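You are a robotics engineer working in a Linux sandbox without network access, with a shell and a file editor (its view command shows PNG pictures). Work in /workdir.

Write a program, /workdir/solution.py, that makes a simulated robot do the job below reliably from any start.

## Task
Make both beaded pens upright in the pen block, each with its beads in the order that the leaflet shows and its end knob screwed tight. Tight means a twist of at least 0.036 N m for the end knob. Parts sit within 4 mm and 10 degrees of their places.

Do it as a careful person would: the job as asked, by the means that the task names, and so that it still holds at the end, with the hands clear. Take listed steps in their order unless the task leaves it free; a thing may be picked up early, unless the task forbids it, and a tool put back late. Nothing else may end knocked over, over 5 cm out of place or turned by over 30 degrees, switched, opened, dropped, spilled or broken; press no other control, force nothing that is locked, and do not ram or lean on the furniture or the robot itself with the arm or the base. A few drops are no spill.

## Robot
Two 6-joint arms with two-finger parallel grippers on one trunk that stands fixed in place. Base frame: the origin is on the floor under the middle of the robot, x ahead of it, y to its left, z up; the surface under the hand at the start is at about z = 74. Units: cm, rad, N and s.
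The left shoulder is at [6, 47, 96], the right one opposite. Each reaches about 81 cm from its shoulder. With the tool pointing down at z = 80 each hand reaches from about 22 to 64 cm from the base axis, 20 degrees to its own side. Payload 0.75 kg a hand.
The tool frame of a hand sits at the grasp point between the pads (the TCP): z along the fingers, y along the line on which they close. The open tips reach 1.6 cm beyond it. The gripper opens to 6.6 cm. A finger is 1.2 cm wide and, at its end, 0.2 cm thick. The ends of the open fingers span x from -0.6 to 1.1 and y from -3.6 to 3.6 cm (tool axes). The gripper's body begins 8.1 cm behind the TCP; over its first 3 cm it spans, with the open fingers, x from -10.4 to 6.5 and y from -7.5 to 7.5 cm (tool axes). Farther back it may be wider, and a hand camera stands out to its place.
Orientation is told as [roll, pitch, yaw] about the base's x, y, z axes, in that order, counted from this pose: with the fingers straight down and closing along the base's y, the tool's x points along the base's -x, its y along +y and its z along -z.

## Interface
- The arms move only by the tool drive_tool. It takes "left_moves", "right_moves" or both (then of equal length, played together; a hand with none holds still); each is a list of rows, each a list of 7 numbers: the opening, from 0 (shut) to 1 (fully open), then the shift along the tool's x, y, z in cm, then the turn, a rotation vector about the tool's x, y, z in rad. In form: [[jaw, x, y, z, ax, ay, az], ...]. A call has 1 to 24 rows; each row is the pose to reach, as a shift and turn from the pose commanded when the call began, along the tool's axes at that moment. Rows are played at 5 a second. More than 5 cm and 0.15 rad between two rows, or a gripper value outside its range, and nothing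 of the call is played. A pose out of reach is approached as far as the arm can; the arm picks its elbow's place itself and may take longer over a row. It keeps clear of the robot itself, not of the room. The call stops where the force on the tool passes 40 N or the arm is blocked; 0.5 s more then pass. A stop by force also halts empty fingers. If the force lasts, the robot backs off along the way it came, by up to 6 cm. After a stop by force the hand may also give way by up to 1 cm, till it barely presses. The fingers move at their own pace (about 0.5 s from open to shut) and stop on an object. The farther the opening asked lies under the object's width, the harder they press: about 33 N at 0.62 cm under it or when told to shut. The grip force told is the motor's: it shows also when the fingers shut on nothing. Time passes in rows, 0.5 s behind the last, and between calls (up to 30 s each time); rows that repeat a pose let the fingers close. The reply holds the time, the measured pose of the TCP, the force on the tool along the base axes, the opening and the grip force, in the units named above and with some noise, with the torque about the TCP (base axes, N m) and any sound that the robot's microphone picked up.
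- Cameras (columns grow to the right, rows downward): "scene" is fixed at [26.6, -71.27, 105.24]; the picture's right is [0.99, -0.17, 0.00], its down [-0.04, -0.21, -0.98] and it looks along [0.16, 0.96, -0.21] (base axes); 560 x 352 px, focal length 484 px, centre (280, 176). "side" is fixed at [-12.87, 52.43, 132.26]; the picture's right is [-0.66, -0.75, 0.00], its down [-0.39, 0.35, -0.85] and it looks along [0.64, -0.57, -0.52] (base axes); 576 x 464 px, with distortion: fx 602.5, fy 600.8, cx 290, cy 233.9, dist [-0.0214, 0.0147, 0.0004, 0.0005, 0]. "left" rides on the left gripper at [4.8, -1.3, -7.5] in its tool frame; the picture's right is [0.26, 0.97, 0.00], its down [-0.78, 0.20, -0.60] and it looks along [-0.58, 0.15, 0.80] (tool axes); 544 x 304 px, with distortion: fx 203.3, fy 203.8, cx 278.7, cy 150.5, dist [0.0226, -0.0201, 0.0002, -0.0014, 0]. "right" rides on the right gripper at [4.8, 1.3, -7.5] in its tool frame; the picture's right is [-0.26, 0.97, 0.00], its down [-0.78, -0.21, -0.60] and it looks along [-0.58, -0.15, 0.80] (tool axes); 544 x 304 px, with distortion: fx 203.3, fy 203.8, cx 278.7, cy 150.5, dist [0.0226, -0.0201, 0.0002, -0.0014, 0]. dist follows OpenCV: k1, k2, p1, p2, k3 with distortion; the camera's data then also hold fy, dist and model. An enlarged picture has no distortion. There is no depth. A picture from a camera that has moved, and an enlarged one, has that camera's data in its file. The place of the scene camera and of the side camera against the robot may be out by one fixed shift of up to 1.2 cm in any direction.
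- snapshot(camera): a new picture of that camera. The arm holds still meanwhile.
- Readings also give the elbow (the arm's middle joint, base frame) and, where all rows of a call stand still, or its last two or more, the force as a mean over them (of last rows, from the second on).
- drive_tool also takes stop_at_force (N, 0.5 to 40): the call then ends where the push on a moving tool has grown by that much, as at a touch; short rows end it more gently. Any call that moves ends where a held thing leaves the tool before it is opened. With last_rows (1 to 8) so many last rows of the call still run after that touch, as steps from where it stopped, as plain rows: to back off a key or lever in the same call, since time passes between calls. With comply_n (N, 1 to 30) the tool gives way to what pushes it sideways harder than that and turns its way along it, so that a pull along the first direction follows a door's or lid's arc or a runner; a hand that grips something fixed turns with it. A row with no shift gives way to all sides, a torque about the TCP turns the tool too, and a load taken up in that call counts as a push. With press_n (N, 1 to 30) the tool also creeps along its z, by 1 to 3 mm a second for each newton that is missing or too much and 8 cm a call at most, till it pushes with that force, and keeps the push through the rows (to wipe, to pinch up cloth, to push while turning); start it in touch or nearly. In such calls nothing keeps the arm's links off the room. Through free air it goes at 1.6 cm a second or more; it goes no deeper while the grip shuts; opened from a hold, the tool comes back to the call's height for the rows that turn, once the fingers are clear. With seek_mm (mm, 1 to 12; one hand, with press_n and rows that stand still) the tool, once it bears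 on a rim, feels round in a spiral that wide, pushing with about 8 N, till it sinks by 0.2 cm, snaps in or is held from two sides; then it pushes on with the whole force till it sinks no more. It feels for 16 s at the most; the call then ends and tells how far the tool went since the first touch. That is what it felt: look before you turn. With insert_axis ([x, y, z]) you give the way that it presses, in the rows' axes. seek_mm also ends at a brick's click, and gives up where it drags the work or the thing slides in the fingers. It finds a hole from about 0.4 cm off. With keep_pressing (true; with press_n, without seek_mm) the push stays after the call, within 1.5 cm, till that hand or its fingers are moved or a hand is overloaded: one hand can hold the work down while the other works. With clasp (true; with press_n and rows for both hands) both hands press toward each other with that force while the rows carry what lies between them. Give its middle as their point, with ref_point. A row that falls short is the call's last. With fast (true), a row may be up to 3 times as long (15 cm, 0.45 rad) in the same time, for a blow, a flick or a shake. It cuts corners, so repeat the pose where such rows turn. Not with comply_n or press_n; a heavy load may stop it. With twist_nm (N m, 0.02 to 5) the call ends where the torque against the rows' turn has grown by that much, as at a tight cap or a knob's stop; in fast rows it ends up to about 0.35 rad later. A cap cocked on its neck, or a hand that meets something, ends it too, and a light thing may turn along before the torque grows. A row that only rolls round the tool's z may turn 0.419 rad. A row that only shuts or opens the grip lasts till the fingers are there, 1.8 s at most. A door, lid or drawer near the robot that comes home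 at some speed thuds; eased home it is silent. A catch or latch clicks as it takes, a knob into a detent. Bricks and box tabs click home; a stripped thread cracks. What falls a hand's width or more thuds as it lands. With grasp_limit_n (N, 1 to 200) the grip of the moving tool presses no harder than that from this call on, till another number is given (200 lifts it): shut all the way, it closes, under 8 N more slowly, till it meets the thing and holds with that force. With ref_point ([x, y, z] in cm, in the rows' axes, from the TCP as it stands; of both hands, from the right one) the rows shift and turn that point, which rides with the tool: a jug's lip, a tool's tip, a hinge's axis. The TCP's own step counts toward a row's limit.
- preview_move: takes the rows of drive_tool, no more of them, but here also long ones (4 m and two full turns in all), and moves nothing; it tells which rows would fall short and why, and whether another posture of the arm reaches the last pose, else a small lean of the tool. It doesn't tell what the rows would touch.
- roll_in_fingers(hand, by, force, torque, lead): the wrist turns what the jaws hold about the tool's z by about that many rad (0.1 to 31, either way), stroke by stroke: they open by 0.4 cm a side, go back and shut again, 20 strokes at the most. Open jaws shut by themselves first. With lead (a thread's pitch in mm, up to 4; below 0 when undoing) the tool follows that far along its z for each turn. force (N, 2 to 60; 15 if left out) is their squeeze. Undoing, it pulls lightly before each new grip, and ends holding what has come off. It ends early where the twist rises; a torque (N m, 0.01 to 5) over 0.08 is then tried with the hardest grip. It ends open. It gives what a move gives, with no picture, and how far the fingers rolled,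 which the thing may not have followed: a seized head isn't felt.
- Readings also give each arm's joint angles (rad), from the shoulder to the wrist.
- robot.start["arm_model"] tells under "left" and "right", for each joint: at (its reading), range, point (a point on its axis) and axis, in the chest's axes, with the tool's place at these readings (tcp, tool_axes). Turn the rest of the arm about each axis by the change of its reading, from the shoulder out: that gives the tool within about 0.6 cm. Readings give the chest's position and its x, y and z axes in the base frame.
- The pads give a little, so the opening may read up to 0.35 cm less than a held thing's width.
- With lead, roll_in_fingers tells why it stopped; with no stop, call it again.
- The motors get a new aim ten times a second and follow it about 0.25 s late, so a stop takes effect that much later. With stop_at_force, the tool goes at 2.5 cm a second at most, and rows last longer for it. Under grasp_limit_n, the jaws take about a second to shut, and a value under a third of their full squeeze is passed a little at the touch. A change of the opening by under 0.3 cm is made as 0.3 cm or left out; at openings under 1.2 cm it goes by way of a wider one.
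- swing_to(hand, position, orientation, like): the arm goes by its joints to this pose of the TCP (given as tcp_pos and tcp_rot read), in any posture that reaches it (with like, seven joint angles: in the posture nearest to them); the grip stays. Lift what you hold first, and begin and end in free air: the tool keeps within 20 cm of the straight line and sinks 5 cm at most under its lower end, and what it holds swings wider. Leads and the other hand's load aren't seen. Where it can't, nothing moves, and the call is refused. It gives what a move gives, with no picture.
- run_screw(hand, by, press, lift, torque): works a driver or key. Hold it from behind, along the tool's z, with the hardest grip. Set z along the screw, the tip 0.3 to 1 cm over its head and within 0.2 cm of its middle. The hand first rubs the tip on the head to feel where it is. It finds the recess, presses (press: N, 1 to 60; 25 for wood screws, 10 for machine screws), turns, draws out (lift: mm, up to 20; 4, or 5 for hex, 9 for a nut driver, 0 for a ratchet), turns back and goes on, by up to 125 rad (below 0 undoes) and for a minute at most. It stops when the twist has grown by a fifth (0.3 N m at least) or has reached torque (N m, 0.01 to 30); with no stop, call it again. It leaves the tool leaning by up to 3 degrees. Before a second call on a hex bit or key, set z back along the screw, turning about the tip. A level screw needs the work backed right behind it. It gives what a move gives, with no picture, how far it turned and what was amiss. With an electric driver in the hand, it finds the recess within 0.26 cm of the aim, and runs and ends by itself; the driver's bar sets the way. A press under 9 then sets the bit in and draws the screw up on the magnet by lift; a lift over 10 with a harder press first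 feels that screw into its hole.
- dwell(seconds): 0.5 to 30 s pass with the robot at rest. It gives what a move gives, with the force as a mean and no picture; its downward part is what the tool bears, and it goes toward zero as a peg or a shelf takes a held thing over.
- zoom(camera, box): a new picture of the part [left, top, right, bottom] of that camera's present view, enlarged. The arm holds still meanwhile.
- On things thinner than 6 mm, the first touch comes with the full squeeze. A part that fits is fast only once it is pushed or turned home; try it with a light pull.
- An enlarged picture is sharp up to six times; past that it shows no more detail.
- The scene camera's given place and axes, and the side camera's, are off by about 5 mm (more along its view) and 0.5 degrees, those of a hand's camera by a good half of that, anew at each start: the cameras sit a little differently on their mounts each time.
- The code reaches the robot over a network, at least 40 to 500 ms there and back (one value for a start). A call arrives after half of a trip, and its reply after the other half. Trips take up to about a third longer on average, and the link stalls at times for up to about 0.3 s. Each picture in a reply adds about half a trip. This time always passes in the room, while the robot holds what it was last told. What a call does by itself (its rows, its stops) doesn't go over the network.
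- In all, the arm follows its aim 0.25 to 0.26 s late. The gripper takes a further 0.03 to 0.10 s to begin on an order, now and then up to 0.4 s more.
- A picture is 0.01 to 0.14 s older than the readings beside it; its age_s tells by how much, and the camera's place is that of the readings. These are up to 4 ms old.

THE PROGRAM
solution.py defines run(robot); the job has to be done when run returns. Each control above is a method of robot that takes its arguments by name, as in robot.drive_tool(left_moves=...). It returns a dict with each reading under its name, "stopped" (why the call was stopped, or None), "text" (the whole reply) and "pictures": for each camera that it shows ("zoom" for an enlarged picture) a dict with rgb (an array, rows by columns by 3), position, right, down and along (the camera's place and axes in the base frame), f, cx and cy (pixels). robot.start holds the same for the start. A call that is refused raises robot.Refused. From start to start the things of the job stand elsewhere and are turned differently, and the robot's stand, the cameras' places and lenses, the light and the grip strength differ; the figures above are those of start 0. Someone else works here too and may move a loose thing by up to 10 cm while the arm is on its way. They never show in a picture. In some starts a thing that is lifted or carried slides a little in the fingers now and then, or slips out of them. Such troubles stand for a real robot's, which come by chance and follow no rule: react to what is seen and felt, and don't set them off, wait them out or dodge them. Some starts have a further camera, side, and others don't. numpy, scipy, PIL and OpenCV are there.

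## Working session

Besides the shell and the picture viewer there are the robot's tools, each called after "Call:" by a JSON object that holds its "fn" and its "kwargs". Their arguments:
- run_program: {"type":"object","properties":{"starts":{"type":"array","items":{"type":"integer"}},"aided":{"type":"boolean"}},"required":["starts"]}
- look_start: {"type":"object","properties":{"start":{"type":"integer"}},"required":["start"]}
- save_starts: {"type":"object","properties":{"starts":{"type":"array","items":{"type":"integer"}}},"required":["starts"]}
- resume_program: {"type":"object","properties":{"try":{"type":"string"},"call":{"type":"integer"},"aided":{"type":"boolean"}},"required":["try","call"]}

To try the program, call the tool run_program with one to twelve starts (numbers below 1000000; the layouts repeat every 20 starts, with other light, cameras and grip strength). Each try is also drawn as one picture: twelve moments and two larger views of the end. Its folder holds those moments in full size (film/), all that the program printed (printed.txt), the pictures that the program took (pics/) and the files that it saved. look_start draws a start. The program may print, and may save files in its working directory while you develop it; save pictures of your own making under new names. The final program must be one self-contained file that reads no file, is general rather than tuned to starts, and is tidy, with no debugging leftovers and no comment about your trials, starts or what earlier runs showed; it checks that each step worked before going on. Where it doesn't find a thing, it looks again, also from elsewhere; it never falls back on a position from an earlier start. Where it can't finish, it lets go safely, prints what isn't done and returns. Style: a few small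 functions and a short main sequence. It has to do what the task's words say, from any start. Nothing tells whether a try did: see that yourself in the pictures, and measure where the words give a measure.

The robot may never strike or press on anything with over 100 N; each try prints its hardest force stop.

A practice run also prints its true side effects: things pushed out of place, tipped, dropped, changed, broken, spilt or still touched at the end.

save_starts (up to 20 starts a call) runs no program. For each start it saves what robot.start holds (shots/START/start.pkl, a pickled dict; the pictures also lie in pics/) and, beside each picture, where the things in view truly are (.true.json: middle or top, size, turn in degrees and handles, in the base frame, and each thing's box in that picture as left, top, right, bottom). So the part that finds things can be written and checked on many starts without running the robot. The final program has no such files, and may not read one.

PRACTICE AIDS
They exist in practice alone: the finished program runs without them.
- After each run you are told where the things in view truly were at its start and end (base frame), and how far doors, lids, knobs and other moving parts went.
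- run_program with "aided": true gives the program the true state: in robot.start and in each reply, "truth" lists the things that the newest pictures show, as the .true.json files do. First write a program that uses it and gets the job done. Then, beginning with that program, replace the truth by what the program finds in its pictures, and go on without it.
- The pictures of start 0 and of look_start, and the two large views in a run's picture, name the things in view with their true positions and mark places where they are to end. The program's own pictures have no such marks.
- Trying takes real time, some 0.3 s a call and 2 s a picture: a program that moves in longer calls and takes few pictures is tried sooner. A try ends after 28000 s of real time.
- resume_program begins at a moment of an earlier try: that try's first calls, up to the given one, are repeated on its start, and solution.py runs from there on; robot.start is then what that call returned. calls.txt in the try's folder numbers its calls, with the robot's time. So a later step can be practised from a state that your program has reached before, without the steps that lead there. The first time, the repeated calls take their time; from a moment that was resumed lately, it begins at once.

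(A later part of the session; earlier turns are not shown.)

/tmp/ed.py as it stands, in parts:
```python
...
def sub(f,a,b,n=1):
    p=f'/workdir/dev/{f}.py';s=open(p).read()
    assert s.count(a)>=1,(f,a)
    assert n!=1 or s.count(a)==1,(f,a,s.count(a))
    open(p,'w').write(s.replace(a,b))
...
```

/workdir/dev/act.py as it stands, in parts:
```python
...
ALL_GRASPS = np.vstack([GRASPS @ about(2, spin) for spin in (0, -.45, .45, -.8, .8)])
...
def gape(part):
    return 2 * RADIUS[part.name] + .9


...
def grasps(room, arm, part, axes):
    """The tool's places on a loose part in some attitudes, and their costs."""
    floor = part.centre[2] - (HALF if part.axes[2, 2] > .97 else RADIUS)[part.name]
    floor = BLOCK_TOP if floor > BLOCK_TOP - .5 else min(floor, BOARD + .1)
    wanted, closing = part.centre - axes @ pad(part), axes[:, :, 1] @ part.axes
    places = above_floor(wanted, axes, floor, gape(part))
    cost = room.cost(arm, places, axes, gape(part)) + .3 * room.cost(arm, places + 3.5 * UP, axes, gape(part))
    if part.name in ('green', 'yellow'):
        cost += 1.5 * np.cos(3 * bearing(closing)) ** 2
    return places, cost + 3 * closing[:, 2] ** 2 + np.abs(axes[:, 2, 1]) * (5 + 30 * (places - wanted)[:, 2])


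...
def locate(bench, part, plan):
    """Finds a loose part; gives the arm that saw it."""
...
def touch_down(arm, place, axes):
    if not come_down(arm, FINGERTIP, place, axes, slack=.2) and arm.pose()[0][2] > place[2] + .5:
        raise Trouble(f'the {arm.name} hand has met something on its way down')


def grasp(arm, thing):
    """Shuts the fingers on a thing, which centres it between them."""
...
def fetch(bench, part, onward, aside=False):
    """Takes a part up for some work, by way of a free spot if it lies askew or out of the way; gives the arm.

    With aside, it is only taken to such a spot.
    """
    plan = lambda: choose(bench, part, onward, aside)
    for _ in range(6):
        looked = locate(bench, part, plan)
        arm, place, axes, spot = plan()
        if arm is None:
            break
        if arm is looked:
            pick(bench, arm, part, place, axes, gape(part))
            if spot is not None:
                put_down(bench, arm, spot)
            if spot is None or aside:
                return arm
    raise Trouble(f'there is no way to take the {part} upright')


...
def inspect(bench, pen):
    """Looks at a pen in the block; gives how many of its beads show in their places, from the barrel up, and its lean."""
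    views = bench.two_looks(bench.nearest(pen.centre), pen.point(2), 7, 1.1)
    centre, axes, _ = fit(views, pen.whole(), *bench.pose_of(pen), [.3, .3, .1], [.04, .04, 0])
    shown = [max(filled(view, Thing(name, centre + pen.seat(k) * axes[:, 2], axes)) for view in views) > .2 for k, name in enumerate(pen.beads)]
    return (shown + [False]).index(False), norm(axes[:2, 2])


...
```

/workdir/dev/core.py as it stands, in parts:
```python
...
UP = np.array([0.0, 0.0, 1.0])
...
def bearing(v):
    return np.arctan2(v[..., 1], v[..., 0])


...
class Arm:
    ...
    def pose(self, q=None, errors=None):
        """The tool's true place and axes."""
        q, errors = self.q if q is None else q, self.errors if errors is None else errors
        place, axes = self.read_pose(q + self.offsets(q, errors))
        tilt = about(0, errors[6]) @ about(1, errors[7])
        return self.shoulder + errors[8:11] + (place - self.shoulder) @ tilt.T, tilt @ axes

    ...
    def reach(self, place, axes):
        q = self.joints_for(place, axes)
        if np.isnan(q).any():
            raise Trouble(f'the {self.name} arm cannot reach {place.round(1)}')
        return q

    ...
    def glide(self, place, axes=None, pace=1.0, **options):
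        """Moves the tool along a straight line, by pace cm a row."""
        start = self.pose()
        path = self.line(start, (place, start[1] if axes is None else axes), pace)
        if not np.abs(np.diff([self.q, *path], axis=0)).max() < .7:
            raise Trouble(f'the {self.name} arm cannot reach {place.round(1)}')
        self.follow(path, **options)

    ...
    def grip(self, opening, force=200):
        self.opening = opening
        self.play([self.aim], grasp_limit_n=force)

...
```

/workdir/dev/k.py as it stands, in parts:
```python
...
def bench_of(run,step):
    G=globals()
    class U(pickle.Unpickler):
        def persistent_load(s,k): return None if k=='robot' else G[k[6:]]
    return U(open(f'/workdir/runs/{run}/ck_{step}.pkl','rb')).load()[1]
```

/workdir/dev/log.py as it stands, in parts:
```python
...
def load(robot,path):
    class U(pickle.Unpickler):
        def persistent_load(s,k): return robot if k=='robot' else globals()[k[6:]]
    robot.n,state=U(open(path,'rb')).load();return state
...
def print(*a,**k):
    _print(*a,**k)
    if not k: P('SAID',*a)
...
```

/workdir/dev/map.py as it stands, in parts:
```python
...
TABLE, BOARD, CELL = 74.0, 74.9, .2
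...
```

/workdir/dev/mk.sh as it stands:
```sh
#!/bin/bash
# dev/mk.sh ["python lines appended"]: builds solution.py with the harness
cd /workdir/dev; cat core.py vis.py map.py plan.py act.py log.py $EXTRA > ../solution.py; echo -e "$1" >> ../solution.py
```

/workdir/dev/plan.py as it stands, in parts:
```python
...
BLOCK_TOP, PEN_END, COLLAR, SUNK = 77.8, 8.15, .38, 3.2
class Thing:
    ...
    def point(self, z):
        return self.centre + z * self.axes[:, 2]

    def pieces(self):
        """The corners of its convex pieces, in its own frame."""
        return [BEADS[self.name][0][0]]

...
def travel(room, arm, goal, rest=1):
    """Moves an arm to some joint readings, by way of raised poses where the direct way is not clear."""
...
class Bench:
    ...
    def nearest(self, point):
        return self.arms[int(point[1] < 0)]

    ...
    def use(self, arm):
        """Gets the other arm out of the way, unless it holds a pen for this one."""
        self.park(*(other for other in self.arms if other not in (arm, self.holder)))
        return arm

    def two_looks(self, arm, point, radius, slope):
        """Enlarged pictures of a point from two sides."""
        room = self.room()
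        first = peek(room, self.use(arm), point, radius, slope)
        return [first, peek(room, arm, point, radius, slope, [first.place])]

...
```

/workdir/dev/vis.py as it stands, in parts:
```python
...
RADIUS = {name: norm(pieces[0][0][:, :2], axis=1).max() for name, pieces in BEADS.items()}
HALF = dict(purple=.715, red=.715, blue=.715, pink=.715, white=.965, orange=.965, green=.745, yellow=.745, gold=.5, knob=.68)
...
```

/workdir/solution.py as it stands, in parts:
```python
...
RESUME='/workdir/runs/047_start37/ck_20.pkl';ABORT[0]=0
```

```bash
cd /workdir; cat dev/log.py dev/ed.py dev/k.py dev/x_peg.py dev/x_fault.py; cat dev/lint.py
```

```text
# ======== development harness (not part of the final program)
import pickle, time, traceback
np.set_printoptions(precision=2,suppress=True,linewidth=200)
class Rec:
    def __init__(s,r,n=0): s.r,s.n,s.start,s.Refused,s.t=r,n,r.start,r.Refused,0
    def __getattr__(s,k):
        f=getattr(s.r,k)
        def g(**kw):
            s.n+=1;r=f(**kw);s.t=r.get('time',s.t)
            for key in r:
                if ('sound' in key or 'heard' in key) and r[key]: P('SOUND',r[key])
            if r.get('stopped'): P('STOP',r['stopped'])
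            if 'truth' in r and 'pictures' in r and r['pictures']: TRUTH[:]=r['truth']
            return r
        return g
TRUTH=[];ROBOT=[None];OUT=open('log.txt','w');SHOWN=[];KEEP=[]
def P(*a): print(f'{ROBOT[0].n:4d}',*a,file=OUT,flush=True)
class Pk(pickle.Pickler):
    def persistent_id(s,o):
        if isinstance(o,Rec): return 'robot'
        if isinstance(o,type) and globals().get(o.__name__) is o and o.__module__==__name__: return 'class '+o.__name__
def save(name,state):
    with open(f'ck_{name}.pkl','wb') as f: Pk(f,2).dump((ROBOT[0].n,state))
def load(robot,path):
    class U(pickle.Unpickler):
        def persistent_load(s,k): return robot if k=='robot' else globals()[k[6:]]
    robot.n,state=U(open(path,'rb')).load();return state
def dump(v): return dict(arm=v.arm.name,q=v.q,jpg=cv2.imencode('.jpg',v.rgb,[1,97])[1],matrix=v.matrix,dist=v.dist,place=v.place,axes=v.axes,f=v.f,width=v.width)
def draw(v,part,c,R):
    im=v.rgb.copy()
    for corners,colour,w,face in part:
        if face and face*R[:,2]@unit(v.place-c)<.15: continue
        for x in outlines(v.project(c+corners@R.T).astype(np.float32)[None])[0][0]: cv2.circle(im,tuple(np.clip(x*16,-1e6,1e6).astype(int).tolist()),20,(0,0,255),-1,cv2.LINE_AA,4)
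    return im
LAST=[];RECENT=[]
class Abort(Exception): pass
def safely(f,*a,**k):
    try: f(*a,**k)
    except Abort: raise
    except Exception as e: P('HOOKERR',repr(e)[:100])
def hook(name,after=None,before=None):
    owner=Arm if hasattr(Arm,name) else Bench if hasattr(Bench,name) else None
    f=getattr(owner,name) if owner else globals()[name]
    def g(*a,**k):
        if before: safely(before,*a,**k)
        r=None
        try:
            r=f(*a,**k);return r
        finally:
            if after: safely(after,r,*a,**k)
    setattr(owner,name,g) if owner else globals().__setitem__(name,g)
def note_fit(r,views,part,c,R,*a):
    if r: LAST.append((views,part,r,c,R))
def shown(label,pose=None,part=None):
    if not LAST: return ''
    views=LAST[-1][0];views,p,(c,R,s),c0,R0=max([l for l in LAST if l[0] is views or l[0][0] is views[0] and len(l[0])==len(views)],key=lambda l:l[2][2]);LAST.clear()
    if pose is not None: c,R=pose[:2]
    p=part or p;S=scores(views,p,c,R);k=len(SHOWN);KEEP.append((k,label,[dump(v) for v in views],c0,R0,c,R))
    for v,x in zip(views,S):
        im=cv2.resize(draw(v,p,c,R),(326,182),interpolation=cv2.INTER_AREA);cv2.putText(im,f'{len(SHOWN)} {label} {x:.2f}',(3,14),0,.45,(255,0,0),1,cv2.LINE_AA);SHOWN.append(im)
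    return f'#{k} {label} {c} moved {c-c0} tilt {np.degrees(np.arccos(np.clip(R[2,2],-1,1))):.0f} sc {S}'
def flush():
    pickle.dump(KEEP,open('keep.pkl','wb'))
    for k in range(0,len(SHOWN),30):
        T=SHOWN[k:k+30]
        while len(T)%5: T.append(T[0]*0)
        cv2.imwrite(f'sheet{k//30}.jpg',np.vstack([np.hstack(T[i:i+5]) for i in range(0,len(T),5)])[...,::-1])
def info(a):
    r=a.reply;n=a.name;p,R=a.pose();return f"{n[0]} {p} lean {np.arccos(np.clip(-R[2,2],-1,1)):.2f} w {a.width} F {np.array(r[n+'_ft_force'])}"
def loose(r,views,name,c):
    s=shown(name,r,BEADS[name]);P(' ',s,'body',scores(views,BEADS[name][:1],*r))
HOLD=[None]
def held(r,arm):
    P(' ',shown('held').split(' [')[0],'hold',arm.hold[0],'was',HOLD[0][0],'turned %.1f'%np.degrees(np.arccos(min(1,arm.hold[1][:,2]@HOLD[0][1][:,2]))),'sc',SHOWNSC(),'w',arm.width)
def SHOWNSC():
    k,l,V,c0,R0,c,R=KEEP[-1];return LASTSC[0]
LASTSC=[0]
hook('fit',lambda r,*a:(note_fit(r,*a),r and LASTSC.__setitem__(0,round(max(l[2][2] for l in LAST[-2:]),2))))
hook('fit_loose',loose)
for _n in ('check_hold','check_pen_hold'): hook(_n,held,lambda arm:(HOLD.__setitem__(0,arm.hold),LAST and P(' ',shown('fit'))))
for _n in ('examine_pen','find_hole','leave_standing','hover_over_rod','inspect'): hook(_n,lambda r,*a,_n=_n:P(' ',shown(_n)))
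hook('grip',lambda r,a,o,*f:o==0 and P('  grip',info(a)))
hook('release',None,lambda a,o:P('  release',a.held,a.carried()[0],info(a)))
STEPS=[]
def sunk(r,a,point,goal,*x,**k):
    near=[s for s in STEPS if -3.5<s[2]<6][-6:]
    P('  sunk',r,a.held,'n',len(STEPS),*(' '.join('%.1f'%x for x in s) +' |' for s in near),*(['end',-a.miss(point,goal)*10,'f %.1f'%a.bearing_down()]));GOAL[0]=None
GOAL=[None]
hook('sink',sunk,lambda a,p,g,*x,**k:(STEPS.clear(),GOAL.__setitem__(0,(p,g))))
hook('nudge',None,lambda a,*x,**k:GOAL[0] and STEPS.append([*-a.miss(*GOAL[0])*10,a.bearing_down()]))
def rel(t,h): return ((t.carried()[0] if t.held else t.pose()[0]+t.pose()[1]@KNOB_PAD)-h.carried()[0])@h.carried()[1]
hook('stays_on',lambda r,t,h:P('  stays',r,t.pose()[0],t.width,h.carried()[0]),lambda t,h:P('  pull',rel(t,h),t.pose()[0],h.carried()[0]))
FILL=[]
hook('filled',lambda r,v,t:FILL.append(round(r,2)))
def seated(r,views,bead):
    bare=LAST.pop()[2][2];P(' ',shown('seat'),r,'bare %.2f'%bare,'filled',FILL);FILL.clear()
hook('is_seated',seated);hook('inspect',lambda r,*a:(P('  filled',FILL,'lean',r),FILL.clear()))
hook('come_over',lambda r,b,a,pen,*x:r and P(' ',shown('whole'),'tip',r[1]+PEN_END*r[2][:,2]))
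hook('look_around',lambda r,b:r and P('  stock',b.block.centre,*(f'{t.name} {t.centre if t.centre is None else t.centre.round(0)}'+' standing'*getattr(t,'standing',0) for t in b.pens+b.loose)))
hook('pick',lambda r,b,a,t,place,*x:P('  picked',t,a.hold and a.hold[0]))
hook('roll',lambda r,a,*x,**k:'twist_nm' in k and P('  roll',r,'q5 %.2f'%a.q[5],rel(a,BENCH[0].holder),'w',a.width,'M',a.reply['left_moment'][2],a.reply['right_moment'][2]))
hook('measure_end',lambda r,h,p,z:P(' ',z>8.3 and LAST.pop()[2][2].round(2),shown('end'),'pen tilt',r[:2,2]))
hook('choose_for_closing',lambda r,*a:r and P('  holder',r[0].name,r[3]))
hook('survey',lambda r,*a:P('survey',r and len(r)))
ABORT=[99];_print=print
def print(*a,**k):
    _print(*a,**k)
    if not k: P('SAID',*a)
def recovering(*a):
    P('RECOVER');ABORT[0]-=1
    if ABORT[0]<0: raise Abort()
hook('recover',None,recovering)
BENCH=[None];STEP=[0];SKIP=[0];UNTIL=[999]
_attempt=attempt
def attempt(step,bench,*things):
    STEP[0]+=1
    if STEP[0]>UNTIL[0]: raise Trouble('until')
    if STEP[0]<SKIP[0]: return
    if step is not bring_forward:
        P(f'== {STEP[0]} t={ROBOT[0].t:.0f}',step.__name__,*things);save(str(STEP[0]),bench)
    try: return _attempt(step,bench,*things)
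    finally:
        if LAST: safely(lambda:P(' ',shown('end')))
_run=run;RESUME=None
def run(robot):
    robot=ROBOT[0]=Rec(robot);made=Bench.__init__
    def init(self,r):
        if RESUME:
            self.__dict__=load(robot,RESUME).__dict__;SKIP[0]=int(RESUME.split('_')[-1][:-4]);STEP[0]=12-len(self.loose)
            for a in self.arms: a.pair=self.arms
        else: made(self,r)
        BENCH[0]=self
    Bench.__init__=init
    try: _run(robot)
    except Exception:
        P(traceback.format_exc());_print(traceback.format_exc()[-150:])
    finally:
        P('END t=%.0f cpu %.0f'%(robot.t,time.process_time()));flush();pass
import sys
def sub(f,a,b,n=1):
    p=f'/workdir/dev/{f}.py';s=open(p).read()
    assert s.count(a)>=1,(f,a)
    assert n!=1 or s.count(a)==1,(f,a,s.count(a))
    open(p,'w').write(s.replace(a,b))
def between(f,a,z,b):
    p=f'/workdir/dev/{f}.py';s=open(p).read();i=s.index(a);j=s.index(z,i+1) if z else len(s)
    open(p,'w').write(s[:i]+b+s[j:])
# helpers to look at keep.pkl
import os;os.environ['PARTS']='core vis map plan act'
exec(open('/workdir/dev/off.py').read())
def und(d):
    v=View.__new__(View);v.__dict__.update(d);v.cache={};v.rgb=cv2.imdecode(d['jpg'],1);return v
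def keep(run):
    return {k:(label,[und(d) for d in V],c0,R0,c,R) for k,label,V,c0,R0,c,R in pickle.load(open(f'/workdir/runs/{run}/keep.pkl','rb'))}
def crop(v,im,c,r=1.2,size=400):
    p=v.project(c)[0];h=int(r*v.f/norm(c-v.place));M=np.array([[size/2/h,0,size/2-p[0]*size/2/h],[0,size/2/h,size/2-p[1]*size/2/h]])
    return cv2.warpAffine(im,M,(size,size),flags=cv2.INTER_CUBIC),M
def show(v,part,c,R,r=1.2,size=400,at=None,label=None):
    im,M=crop(v,v.rgb,c if at is None else at,r,size)
    for corners,colour,w,face in part:
        if face and face*R[:,2]@unit(v.place-c)<.15: continue
        for x in outlines(v.project(c+corners@R.T).astype(np.float32)[None])[0][0]: cv2.circle(im,tuple(np.clip((M@[*x,1])*16,-1e6,1e6).astype(int).tolist()),16,(255,0,255),-1,cv2.LINE_AA,4)
    if label: cv2.putText(im,label,(3,14),0,.45,(255,0,0),1,cv2.LINE_AA)
    return im
def grid(ims,path,cols=4):
    ims=list(ims)
    while len(ims)%cols: ims.append(ims[0]*0)
    cv2.imwrite(path,np.vstack([np.hstack(ims[i:i+cols]) for i in range(0,len(ims),cols)])[...,::-1])
def bench_of(run,step):
    G=globals()
    class U(pickle.Unpickler):
        def persistent_load(s,k): return None if k=='robot' else G[k[6:]]
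    return U(open(f'/workdir/runs/{run}/ck_{step}.pkl','rb')).load()[1]

# ---- peg experiment
def pick(bench, arm, thing, place, axes, opening):
    arm.opening = opening
    travel(bench.room(), bench.use(arm), arm.reach(place + 3.5 * UP, axes))
    touch_down(arm, place, axes)
    ims=[];c=thing.centre.copy()
    def shot(label):
        v=arm.look(c-.5*UP,3);im=cv2.resize(v.rgb,(400,224));p=v.project([c,c-.75*UP,c-1.2*UP])*400/v.rgb.shape[1]
        for x in p: cv2.circle(im,tuple(int(a) for a in x),2,(255,0,255),-1)
        cv2.putText(im,label,(3,14),0,.5,(255,0,0),1);ims.append(im);f=filled(v,thing)
        P(label,'%.2f'%f,info(arm),'%.1f'%arm.bearing_down())
        if f<.15: raise Abort()
    try:
        for k in range(5):
            arm.grip(0,7);shot('light')
            arm.glide(place-.4*UP,axes,touching=True);shot('down')
            arm.grip(opening);arm.glide(place+.1*UP,axes,touching=True);shot('open')
    finally:
        ims.append(cv2.resize(arm.robot.snapshot(camera='scene')['pictures']['scene']['rgb'],(400,224)))
        while len(ims)%4: ims.append(ims[0]*0)
        cv2.imwrite('exp.jpg',np.vstack([np.hstack(ims[i:i+4]) for i in range(0,len(ims),4)])[...,::-1])
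    raise Abort()

# ---- fault injection
FAULT={}
def near(b,xy): return norm(b.block.centre[:2]-xy)<1.2
def once(k,n=1):
    FAULT[k]=FAULT.get(k,0)+1;return FAULT[k]==n
def drop(arm):
    P('FAULT drop',arm.held,arm.carried()[0]);arm.grip(3.0);arm.play([arm.aim]*2);arm.grip(0,25);raise Stopped('injected slip')
_come_down,_find_hole,_carry_to,_hover=come_down,find_hole,carry_to,hover_over_rod
def yaw(b): return np.degrees(bearing(b.block.axes[:,0]))%180
def is31(b): return near(b,(50.8,2)) and abs(yaw(b)-19)<6
def is24(b): return near(b,(51.4,2.8)) and abs(yaw(b)-171)<6
def hover_over_rod(b,arm,pen,axes):
    r=_hover(b,arm,pen,axes)
    if is31(b) and b.holder and not pen.standing:
        if once('k') : raise Trouble('injected knob trouble')
        if FAULT['k']==2: FAULT['hole']=1;raise Trouble('injected knob trouble 2')
    return r
def find_hole(b,arm,pen):
    r=_find_hole(b,arm,pen)
    if FAULT.pop('hole',0): raise Trouble('injected hole trouble')
    if is24(b) and arm.held and once('p',2): drop(arm)
    return r
def carry_to(b,arm,work):
    _carry_to(b,arm,work)
    if is24(b) and once('c'): drop(arm)
import re,ast,builtins
src=open('/workdir/solution.py').read();t=ast.parse(src)
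names={n.id for n in ast.walk(t) if isinstance(n,ast.Name) and isinstance(n.ctx,ast.Load)}
defs={n.id for n in ast.walk(t) if isinstance(n,ast.Name) and isinstance(n.ctx,ast.Store)}|{n.name for n in ast.walk(t) if isinstance(n,(ast.FunctionDef,ast.ClassDef,ast.ExceptHandler))}|{n.arg for n in ast.walk(t) if isinstance(n,ast.arg)}|{a.asname or a.name for n in ast.walk(t) if isinstance(n,(ast.Import,ast.ImportFrom)) for a in n.names}
print('undefined',names-defs-set(dir(builtins)))
import os;os.chdir('/tmp');exec(compile(src,'s','exec'),{'__name__':'x'})
```

```bash
cd /workdir; ls shots | head -50 | tr '\n' ' '; ls shots/0 shots/0/pics; python3 - <<'E'
import json,glob
for s in range(20):
    T={}
    for f in glob.glob(f'shots/{s}/pics/*.true.json'):
        d=json.load(open(f))
        d=d if isinstance(d,list) else d.get('things',d)
        for t in d:
            T[t['name']]=t
    if s==0: print(list(T.values())[0], list(T))
    print(s,' '.join(f"{k.split()[0][:3]}{(t.get('middle') or t.get('top'))[2]:.2f}" for k,t in T.items() if 'bead' in k or 'knob' in k or 'spacer' in k))
E
ls runs | grep -E 'start(17|37)$'
```

```text
0 1 10 11 12 13 14 15 16 17 18 19 2 3 4 5 6 7 8 9 shots/0:
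pics
start.pkl

shots/0/pics:
000_left.json
000_left.png
000_left.true.json
000_right.json
000_right.png
000_right.true.json
000_scene.json
000_scene.png
000_scene.true.json
000_side.json
000_side.png
000_side.true.json
{'name': 'pen block', 'centre': [53.7, 4.7, 75.9], 'size': [14.0, 6.6, 3.8], 'yaw': 89.0, 'tilt': 0, 'foot_top_z': [74.0, 77.8], 'box': [45, 78, 155, 119]} ['pen block', 'round bead', 'spacer bead', 'large bead', 'faceted bead', 'pen blank', 'end knob', 'spindle knob']
010_start17
011_start17
012_start17
013_start17
014_start17
015_start17
016_start17
017_start17
018_start17
019_start17
020_start17
021_start17
022_start17
023_start17
024_start17
025_start17
026_start17
028_start17
047_start37
048_start37
049_start37
050_start37
051_start37
052_start37
053_start37
054_start37Traceback (most recent call last):
  File "<stdin>", line 10, in <module>
  File "<stdin>", line 10, in <genexpr>
TypeError: 'NoneType' object is not subscriptable
```

```bash
cd /workdir; ls bak
```

```text
dev_0335
dev_045
dev_046
dev_047
dev_0610
```

```bash
cd /workdir; python3 - <<'E'
import json,glob
for s in range(20):
    T={}
    for f in glob.glob(f'shots/{s}/pics/*.true.json'):
        d=json.load(open(f))
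        d=d if isinstance(d,list) else d.get('things',d)
        for t in d:
            if 'bead' in t['name'] or t['name']=='end knob': T[(t['name'],tuple(t['centre']))]=t
    print(s,' '.join(f"{k[0][:2]}{k[1][2]:.1f}/{t['tilt']}" for k,t in sorted(T.items())))
E
grep -n -i "blue" runs/047_start37/log.txt | head -30
```

```text
0 en74.7/0 en74.7/0 fa74.9/133 fa74.7/0 la75.0/0 la75.0/0 ro74.7/0 ro74.7/0 ro75.6/0 ro74.7/0 sp75.8/0 sp75.8/0
1 be74.9/0 en74.7/0 en74.7/0 fa74.7/0 fa74.7/0 la75.0/0 la75.0/98 ro74.7/0 ro76.0/5 ro74.8/55 ro74.7/0 sp75.8/0 sp75.8/0
2 en74.7/0 en74.7/0 fa74.7/0 fa74.7/0 la75.0/0 la75.0/0 ro74.7/0 ro74.7/0 ro74.7/0 ro74.7/0 sp75.8/0 sp75.8/0
3 en74.7/0 en74.7/0 fa74.7/0 fa74.7/0 la75.0/0 la75.0/127 ro74.7/0 ro74.7/0 ro74.7/0 ro74.7/0 sp75.8/0 sp75.8/0
4 be74.9/0 en74.7/0 en74.7/0 fa74.7/0 fa74.7/0 la75.0/0 la75.0/66 ro75.6/0 ro74.7/0 ro74.8/83 ro74.7/0 sp75.8/0 sp75.8/0
5 en74.7/0 en74.7/0 fa74.7/0 fa75.6/0 la75.0/0 la75.0/0 ro74.7/0 ro74.7/0 ro74.7/0 ro74.7/0 sp75.8/0 sp75.8/0
6 be74.9/0 en74.7/0 en74.7/0 fa74.7/0 fa74.7/0 la75.0/0 la75.0/0 ro74.7/0 ro74.7/0 ro74.8/55 ro76.1/0 sp75.8/0 sp75.8/0
7 be74.9/0 en74.7/0 en74.7/0 fa75.8/47 fa74.7/0 la75.0/0 la75.0/0 ro74.7/0 ro74.7/0 ro76.0/0 ro74.7/0 sp75.8/0 sp75.8/0
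8 en74.7/0 en74.7/0 fa74.7/0 fa74.7/0 la75.0/0 la75.0/0 ro75.6/0 ro74.7/0 ro74.7/180 ro74.7/0 sp75.8/0 sp75.8/0
9 en74.7/0 en74.7/0 fa74.7/0 fa74.7/0 la75.0/0 la75.0/0 ro74.7/0 ro75.6/0 ro74.7/0 ro74.7/0 sp75.8/0 sp75.8/0
10 en74.7/0 en74.7/0 fa74.7/0 fa74.7/0 la75.0/130 la75.9/0 ro74.7/0 ro74.7/0 ro74.7/0 ro74.7/0 sp75.8/0 sp75.8/0
11 en74.7/0 en74.7/0 fa75.6/0 fa74.8/90 la75.0/0 la75.0/0 ro74.7/0 ro74.7/0 ro74.7/0 ro74.7/0 sp75.8/0 sp75.8/0
12 be74.9/0 en74.7/0 en74.7/0 fa74.7/0 fa74.7/0 la75.0/0 la75.0/0 ro74.7/0 ro74.8/69 ro74.7/0 ro74.7/0 sp75.8/0 sp75.8/0
13 be74.9/0 en74.7/0 en74.7/0 fa74.7/0 fa74.7/0 la75.0/0 la75.9/0 ro74.7/0 ro74.7/0 ro74.7/0 ro74.8/71 sp75.8/0 sp75.8/0
14 en74.7/0 en74.7/0 fa74.7/0 fa74.7/0 la75.0/66 la75.0/0 ro75.6/180 ro75.6/0 ro74.7/0 ro74.7/0 sp75.8/0 sp75.8/0
15 en74.7/0 en74.7/0 fa74.7/0 fa74.7/0 la75.0/0 la75.0/0 ro74.7/0 ro74.7/0 ro74.7/0 ro74.7/0 sp75.8/0 sp75.8/0
16 en74.7/0 en74.7/0 fa74.7/0 fa74.7/0 la75.0/0 la75.0/0 ro74.7/0 ro74.7/0 ro74.7/0 ro74.7/0 sp75.8/0 sp75.8/0
17 en74.7/0 en74.7/0 fa74.7/0 fa74.7/0 la75.0/0 la75.0/0 ro74.7/0 ro74.7/0 ro76.1/0 ro74.7/0 sp75.8/0 sp75.8/0
18 en74.7/0 en74.7/0 fa74.7/0 fa74.7/0 la75.0/0 la75.0/0 ro74.7/0 ro74.7/0 ro74.7/0 ro74.7/0 sp75.8/0 sp75.8/0
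19 en74.7/0 en74.7/0 fa74.7/0 fa75.6/0 la75.0/0 la75.0/0 ro75.6/0 ro74.7/0 ro74.7/0 ro74.7/0 sp75.8/0 sp75.8/0
3:  50   stock [34.8  4.  77.8] pink [45. 27. 76.] teal [44. 21. 76.] purple [56.  3. 75.] green [ 51. -10.  75.] red [32. -6. 75.] blue [ 46. -18.  76.] pink [39. -3. 75.] orange [ 30. -15.  75.] yellow [50.  1. 75.] gold [ 51. -13.  76.] gold [ 41. -13.  76.] white [46.  2. 75.] knob [44. 14. 75.] knob [48.  2. 75.]
30: 184   stock [34.85  3.92 77.8 ] pink [39.  4. 83.] standing teal [44. 21. 76.] purple [55.  3. 75.] green [ 51. -10.  75.] red [32. -6. 75.] blue [ 46. -18.  76.] pink [38. -3. 75.] orange [ 30. -15.  75.] yellow [50.  1. 75.] gold [ 51. -13.  76.] gold [ 41. -13.  76.] white [30. 16. 75.] knob [44. 14. 75.] knob [48.  2. 75.]
76: 333   #46 blue [ 45.98 -18.06  76.12] moved [-0.01 -0.   -0.  ] tilt 0 sc [0.99 1.02] body [0.52 0.55]
79: 341   picked blue bead [0.37 0.   1.3 ]
83: 346   release blue bead [34.28  3.23 96.34] r [34.48  2.91 97.64] lean 0.56 w 0.0 F [2.4 2.6 1.5]
85: 352 SAID the blue bead is not on its pen
88: 402   stock [34.89  3.82 77.8 ] pink [39.  4. 83.] standing teal [31.  4. 83.] standing green [ 61. -12.  75.] red [ 45. -44.  76.] blue [ 53. -34.  76.] pink [41. 37. 76.] orange [ 30. -15.  75.] gold [ 37. -30.  75.] white [30. 16. 75.] knob [48.  2. 75.] knob [44. 14. 75.]
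89: 406   #50 blue [ 52.79 -34.01  75.82] moved [0.03 0.06 0.01] tilt 86 sc [0.2 0.2] body [0.2  0.11]
91: 456   stock [34.89  3.82 77.8 ] pink [39.  4. 83.] standing teal [31.  4. 83.] standing green [ 61. -12.  75.] red [ 45. -44.  76.] blue [ 53. -30.  75.] pink [41. 37. 76.] orange [ 30. -15.  75.] gold [ 37. -30.  75.] white [30. 16. 75.] knob [48.  2. 75.] knob [44. 14. 75.]
92: 460   #52 blue [ 52.96 -29.99  75.78] moved [-0.01 -0.02  0.03] tilt 80 sc [0.18 0.19] body [0.11 0.16]
93: 464   #54 blue [ 52.74 -34.32  74.2 ] moved [-0.03  0.   -0.6 ] tilt 0 sc [0.16 0.2 ] body [0.11 0.12]
94: 468   #56 blue [ 51.75 -31.99  75.73] moved [0.01 0.   0.02] tilt 85 sc [0.17 0.26] body [0.17 0.16]
95: 472   #58 blue [ 53.96 -32.15  75.92] moved [ 0.    0.01 -0.  ] tilt 0 sc [0.11 0.16] body [0.11 0.16]
96: 472 SAID the blue bead is not to be found
99: 523   stock [34.89  3.82 77.8 ] pink [39.  4. 83.] standing teal [31.  4. 83.] standing green [ 61. -12.  75.] red [ 45. -44.  76.] blue [ 53. -34.  76.] pink [41. 36. 75.] orange [ 30. -15.  75.] gold [54. 43. 76.] white [30. 16. 75.] knob [48.  2. 75.] knob [44. 14. 75.]
100: 527   #60 blue [ 52.93 -34.24  75.44] moved [-0.   -0.02  0.02] tilt 0 sc [0.16 0.11] body [0.16 0.11]
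102: 577   stock [34.89  3.82 77.8 ] pink [39.  4. 83.] standing teal [31.  4. 83.] standing green [ 61. -12.  75.] red [ 45. -44.  76.] blue [ 53. -34.  76.] pink [41. 37. 76.] orange [ 30. -15.  75.] gold [54. 37. 76.] white [30. 16. 75.] knob [44. 14. 75.] knob [48.  2. 75.]
103: 581   #62 blue [ 52.94 -34.25  75.39] moved [-0.01 -0.01  0.03] tilt 0 sc [0.16 0.11] body [0.17 0.11]
104: 585   #64 blue [ 53.19 -34.87  74.3 ] moved [ 0.06 -0.15 -0.22] tilt 0 sc [0.15 0.18] body [0.08 0.17]
105: 589   #66 blue [ 53.18 -29.8   74.03] moved [-0.01 -0.06 -0.33] tilt 0 sc [0.18 0.13] body [0.13 0.1 ]
106: 593   #68 blue [ 52.   -32.21  74.08] moved [-0.01 -0.02  0.06] tilt 0 sc [0.1  0.21] body [0.1  0.15]
107: 593 SAID the blue bead is not to be found
110: 644   stock [34.89  3.82 77.8 ] pink [39.  4. 83.] standing teal [31.  4. 83.] standing green [ 61. -12.  75.] red [ 45. -44.  76.] blue [ 53. -34.  76.] pink [41. 37. 76.] orange [ 30. -15.  75.] gold [ 37. -30.  75.] white [30. 16. 75.] knob [48.  2. 75.] knob [44. 14. 75.]
111: 648   #70 blue [ 52.8  -34.    75.82] moved [0.04 0.05 0.01] tilt 85 sc [0.2 0.2] body [0.2  0.11]
113: 698   stock [34.89  3.82 77.8 ] pink [39.  4. 83.] standing teal [31.  4. 83.] standing green [ 61. -12.  75.] red [ 45. -44.  76.] blue [ 53. -34.  76.] pink [41. 37. 76.] orange [ 30. -15.  75.] gold [ 37. -30.  75.] white [30. 16. 75.] knob [48.  2. 75.] knob [44. 14. 75.]
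114: 702   #72 blue [ 52.79 -34.02  75.84] moved [ 0.04  0.02 -0.05] tilt 85 sc [0.2 0.2] body [0.2  0.11]
115: 706   #74 blue [ 52.99 -29.94  75.67] moved [-0.   -0.01  0.  ] tilt 0 sc [0.16 0.15] body [0.15 0.15]
116: 710   #76 blue [ 53.97 -32.15  75.88] moved [ 0.  0. -0.] tilt 0 sc [0.11 0.17] body [0.11 0.17]
117: 714   #78 blue [ 51.1  -31.69  74.68] moved [-0.53  0.63 -0.45] tilt 0 sc [0.09 0.16] body [0.04 0.16]
118: 714 SAID the blue bead is not to be found
```

```bash
cd /workdir; ls runs | grep -E 'start(1|6|7|21|26|27)$' | tr '\n' ' '; for r in $(ls runs | grep -E '^04[3-7]_start(1|6|7|21|26|27)$'); do echo "== $r"; grep -E '#[0-9]+ (purple|red|blue|pink) \[.* 7(5\.[5-9]|6\.)[0-9]* *\]' -A4 runs/$r/log.txt | cut -c1-220; done; ls runs/045_start26
```

```text
002_start1 005_start1 005_start6 006_start1 007_start1 009_start7 027_start1 027_start6 044_start21 044_start26 044_start27 045_start21 045_start26 045_start27 == 044_start21
== 044_start26
== 044_start27
== 045_start21
== 045_start26
 476   #75 pink [ 53.68 -27.09  76.05] moved [-0.   -0.   -0.01] tilt 0 sc [1.1  1.11] body [0.64 0.67]
 483   sunk True None n 5 0.0 -0.6 4.1 0.1 | 1.4 0.8 3.4 -2.4 | 0.3 0.9 2.0 -0.1 | end [-0.2   0.43  0.1 ] f -0.6
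 484   grip r [ 53.64 -27.42  77.23] lean 0.60 w 1.44 F [-3.7 -1.1  3.6]
 485   picked pink bead [0.39 0.   1.16]
 490   #77 held hold [0.4  0.01 1.17] was [0.39 0.   1.16] turned 0.0 sc 0.88 w 1.44
== 045_start27
 469   #72 red [ 51.93 -15.89  75.56] moved [ 0.02 -0.03 -0.01] tilt 60 sc [0.38 0.13] body [0.11 0.09]
 519 survey 24
 519   stock [52.64  2.61 77.8 ] pink [53.  7. 83.] standing teal [52. -1. 83.] standing red [ 53. -20.  75.] pink [35. 14. 75.] knob [29. 11. 75.] knob [41.  9. 75.]
 523   #74 red [ 52.96 -19.98  74.8 ] moved [ 0.   -0.   -0.01] tilt 70 sc [1.06 0.49] body [0.58 0.49]
 528   sunk True None n 3 -1.5 0.3 4.0 -1.5 | end [-1.44 -0.11  0.79] f 0.0
calls.txt
ck_1.pkl
ck_15.pkl
ck_16.pkl
ck_17.pkl
ck_18.pkl
ck_19.pkl
ck_2.pkl
ck_20.pkl
ck_21.pkl
ck_22.pkl
ck_23.pkl
ck_24.pkl
ck_25.pkl
ck_26.pkl
ck_27.pkl
ck_28.pkl
ck_29.pkl
ck_30.pkl
film
film.png
keep.pkl
log.txt
pics
printed.txt
sheet0.jpg
sheet1.jpg
sheet2.jpg
sheet3.jpg
sheet4.jpg
solution.py
```

```bash
cd /workdir; grep -E ' (purple|red|blue|pink) \[' runs/045_start21/log.txt | grep '#' | cut -c1-200; grep stock runs/045_start21/log.txt | head -1;  grep stock runs/045_start27/log.txt | head -1; sed -n '/== 2[0-9].*pink pen 5/,/== 26/p' runs/045_start27/log.txt | cut -c1-200 | head -20; for s in 1 6 7 17; do python3 - <<E
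import json,glob
T={}
for f in glob.glob(f'shots/$s/pics/*.true.json'):
    d=json.load(open(f))
    for t in (d if isinstance(d,list) else d['things']):
        if t['name']=='round bead' and t['centre'][2]>75.9 or 'board' in t['name']: T[t['name']]=(t['centre'],t['yaw'],t['size'])
print($s,T)
E
done
```

```text
 234   #20 purple [ 41.77 -14.58  74.62] moved [-0.    0.    0.02] tilt 58 sc [0.92 0.44] body [0.5  0.44]
 257   #22 purple [27.94  3.88 74.83] moved [-0.02  0.04  0.14] tilt 0 sc [0.03 0.02] body [0.02 0.02]
 311   #24 purple [27.28 -3.64 74.61] moved [ 0. -0. -0.] tilt 1 sc [0.95 0.96] body [0.5  0.51]
 412   #42 blue [ 31.91 -28.36  74.62] moved [ 0.01 -0.01 -0.02] tilt 71 sc [1.02 0.55] body [0.63 0.55]
 432   #44 blue [28.01 -3.27 74.54] moved [-0.  0. -0.] tilt 0 sc [1.01 1.07] body [0.55 0.62]
 715   #91 red [ 28.19 -23.43  74.47] moved [-0. -0. -0.] tilt 1 sc [1.01 1.05] body [0.54 0.58]
 744   #97 pink [ 63.42 -26.69  74.75] moved [ 0.  0. -0.] tilt 0 sc [0.98 0.99] body [0.52 0.55]
  50   stock [49.8 -2.4 77.8] pink [43. 20. 76.] teal [43. 15. 76.] purple [ 42. -15.  75.] green [58. -5. 75.] red [ 28. -23.  75.] blue [ 35. -24.  76.] pink [ 63. -27.  75.] orange [38. -8. 75.] yellow [ 58. -10.  75.] gold [ 51. -18.  76.] gold [ 41. -18.  76.] white [ 61. -19.  76.] knob [ 31. -11.  75.] knob [35. -2. 75.]
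  50   stock [52.6  2.6 77.8] pink [51. 26. 76.] teal [51. 20. 76.] purple [ 40. -22.  75.] green [60. -8. 75.] red [ 52. -16.  76.] blue [45. 11. 75.] pink [62.  3. 75.] orange [ 60. -21.  75.] yellow [47. -9. 76.] gold [ 51. -10.  76.] gold [ 41. -10.  76.] white [37. -1. 75.] knob [29. 11. 75.] knob [41.  9. 75.]
1 {'round bead': ([35.5, -23.1, 76.0], 95.0, [1.7, 1.7, 1.4]), 'bead board': ([45.9, -20.0, 74.9], -90.0, [10.4, 25.0, 1.9])}
6 {'round bead': ([53.6, -26.9, 76.1], -94.0, [1.7, 1.7, 1.4]), 'bead board': ([43.8, -24.6, 74.9], -89.0, [10.4, 25.0, 1.9])}
7 {'round bead': ([52.0, -15.9, 76.0], -50.0, [1.7, 1.7, 1.4]), 'bead board': ([46.6, -12.9, 74.9], -90.0, [10.4, 25.0, 1.9])}
17 {'round bead': ([46.2, -18.0, 76.1], 34.0, [1.7, 1.7, 1.4])}
```

```bash
cd /workdir; cat > dev/_e.py <<'E'
from ed import *
sub('act','''    views = bench.two_looks(bench.nearest(pen.centre), pen.point(2), 7, 1.1)
''','''    arm = bench.nearest(pen.centre)
    arm.opening = 6.6
    views = bench.two_looks(arm, pen.point(3), 7, 1.1)
''')
sub('act','''def pick(bench, arm, thing, place, axes, opening):
    arm.opening = opening
    travel(bench.room(), bench.use(arm), arm.reach(place + 3.5 * UP, axes))
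    touch_down(arm, place, axes)
    grasp(arm, thing)
    arm.glide(arm.pose()[0] + 3.2 * UP, axes)
''','''def straddle(bench, arm, place, axes, opening):
    """Brings the open fingers down on both sides of a thing."""
    arm.opening = opening
    travel(bench.room(), bench.use(arm), arm.reach(place + 3.5 * UP, axes))
    touch_down(arm, place, axes)


def pick(bench, arm, thing, place, axes, opening):
    straddle(bench, arm, place, axes, opening)
    grasp(arm, thing)
    arm.glide(arm.pose()[0] + 3.2 * UP, axes)


def is_wedged(part):
    """Tells whether a part hangs on a peg of the board; only the spacers sit loosely on theirs."""
    return part.name != 'gold' and .25 < part.bottom() - BOARD < 1.2


def ease_off(bench, arm, part, place, axes):
    """Eases a wedged part down off its peg with a light grip, since a pull would lift the board with it."""
    straddle(bench, arm, place, axes, gape(part))
    arm.grip(0, 7)
    arm.glide(place - .4 * UP, axes, touching=True)
    arm.grip(gape(part))
    arm.glide(place + 3.5 * UP, axes, touching=True)
''')
sub('act','''    floor = part.centre[2] - (HALF if part.axes[2, 2] > .97 else RADIUS)[part.name]
    floor = BLOCK_TOP if floor > BLOCK_TOP - .5 else min(floor, BOARD + .1)
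''','''    floor = BLOCK_TOP if part.bottom() > BLOCK_TOP - .5 else min(part.bottom(), BOARD + .1)
''')
sub('plan','''    def pieces(self):
        """The corners of its convex pieces, in its own frame."""
''','''    def bottom(self):
        return self.centre[2] - (HALF if self.axes[2, 2] > .97 else RADIUS)[self.name]

    def pieces(self):
        """The corners of its convex pieces, in its own frame."""
''')
sub('act','''    for _ in range(6):
        looked = locate(bench, part, plan)
        arm, place, axes, spot = plan()
        if arm is None:
            break
        if arm is looked:
''','''    for tried in range(9):
        looked = locate(bench, part, plan)
        arm, place, axes, spot = plan()
        if arm is None:
            break
        if arm is looked and is_wedged(part) and tried < 4:
            ease_off(bench, arm, part, place, axes)
        elif arm is looked:
''')
E
dev/py dev/_e.py; cat >> dev/log.py <<'E'
E
dev/mk.sh "ABORT[0]=3;UNTIL[0]=21;RESUME='/workdir/runs/047_start37/ck_20.pkl'"; dev/py dev/lint.py; grep '==' runs/047_start37/log.txt | head -12
cat > dev/_v.py <<'E'
exec(open('/workdir/dev/k.py').read())
b=bench_of('047_start38',18)
print(b.block.centre,np.degrees(bearing(b.block.axes[:,0])),[(p.centre,p.beads) for p in b.pens])
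y=[p for p in b.loose if p.name=='yellow'][0]
y.centre=np.array([57.7,3.1,74.745]);y.axes=np.eye(3)
for wo in ([y],[y,b.pens[0]],[y,b.pens[1]],[y,*b.pens],[y,*b.pens,b.block]):
    room=b.room(wo)
    print([grasps(room,a,y,ALL_GRASPS)[1].min().round(1) for a in b.arms])
E
dev/py dev/_v.py
```

```text
undefined set()
   0 == 1 t=0 g
  50 == 2 t=86 level_with_block
  77 == 15 t=173 stand_pen pink pen
 184 == 16 t=358 stand_pen teal pen
 225 == 17 t=457 bead_up pink pen 1
 259 == 18 t=512 bead_up teal pen 1
 293 == 19 t=568 bead_up pink pen 2
 329 == 20 t=630 bead_up teal pen 2
[51.5  4.1 77.8] 88.32675277906827 [(array([51.62,  8.1 , 82.75]), ['purple']), (array([51.38,  0.1 , 82.75]), [])]
[np.float64(inf), np.float64(inf)]
[np.float64(18.8), np.float64(inf)]
[np.float64(inf), np.float64(inf)]
[np.float64(18.8), np.float64(inf)]
[np.float64(1.6), np.float64(8.9)]
```

Call:
{"fn": "resume_program", "kwargs": {"try": "047_start37", "call": 329}}

```text
start 37: the program ran to its end; ended at 762 s after 78 calls; force stops 0; side effects: none; picture: runs/055_start37/film.png
truly, at the start (base frame, cm): pen block middle [34.8, 3.9, 75.9], turned 5.0 degrees; round bead middle [55.5, 3.2, 74.7], turned 61.0 degrees; spacer bead middle [41.2, -13.1, 75.8], turned -92.0 degrees; large bead middle [45.6, 1.8, 75.0], turned -90.0 degrees; faceted bead middle [51.4, -9.6, 74.7], turned 158.0 degrees; round bead middle [32.1, -6.0, 74.7], turned 44.0 degrees; pen blank middle [44.4, 26.8, 76.2], turned -94.0 degrees; faceted bead middle [50.2, 0.9, 74.7], turned -138.0 degrees; round bead middle [46.2, -18.0, 76.1], turned 34.0 degrees; large bead middle [30.3, -15.1, 75.0], turned -58.0 degrees; spacer bead middle [51.2, -13.4, 75.8], turned -92.0 degrees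; round bead middle [38.5, -2.6, 74.7], turned 98.0 degrees; pen blank middle [44.1, 21.2, 76.2], turned -94.0 degrees; end knob middle [44.4, 14.1, 74.7], turned 22.0 degrees; end knob middle [48.2, 2.0, 74.7], turned -87.0 degrees; pen rest middle [47.4, 23.8, 75.0], turned -94.0 degrees
truly, at the end (base frame, cm): pen block middle [34.8, 3.9, 75.9], turned 5.0 degrees; round bead middle [38.8, 4.3, 83.9], turned -19.0 degrees; spacer bead middle [39.7, -15.0, 75.8], turned -80.0 degrees; large bead middle [38.8, 4.3, 86.5], turned -144.0 degrees; faceted bead middle [51.0, -8.5, 74.7], turned 161.0 degrees; round bead middle [32.1, -6.0, 74.7], turned 44.0 degrees; pen blank middle [38.8, 4.3, 82.7], turned -18.0 degrees; faceted bead middle [30.8, 3.6, 84.0], turned -75.0 degrees; round bead middle [30.8, 3.6, 85.4], turned 1.0 degrees; large bead middle [30.3, -15.1, 75.0], turned -58.0 degrees; spacer bead middle [38.7, 4.3, 85.0], turned -105.0 degrees; round bead middle [38.5, -2.6, 74.7], turned 98.0 degrees; pen blank middle [30.8, 3.6, 82.7], turned -43.0 degrees; end knob middle [44.4, 14.1, 74.7], turned 22.0 degrees; end knob middle [48.2, 2.0, 74.7], turned -87.0 degrees; spacer ring middle [32.4, 36.5, 75.0], turned -90.0 degrees
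until
The pink pen still needs its green bead, its red bead, its knob screwed tight.
The teal pen still needs its orange bead, its gold bead, its pink bead, its knob screwed tight.
```

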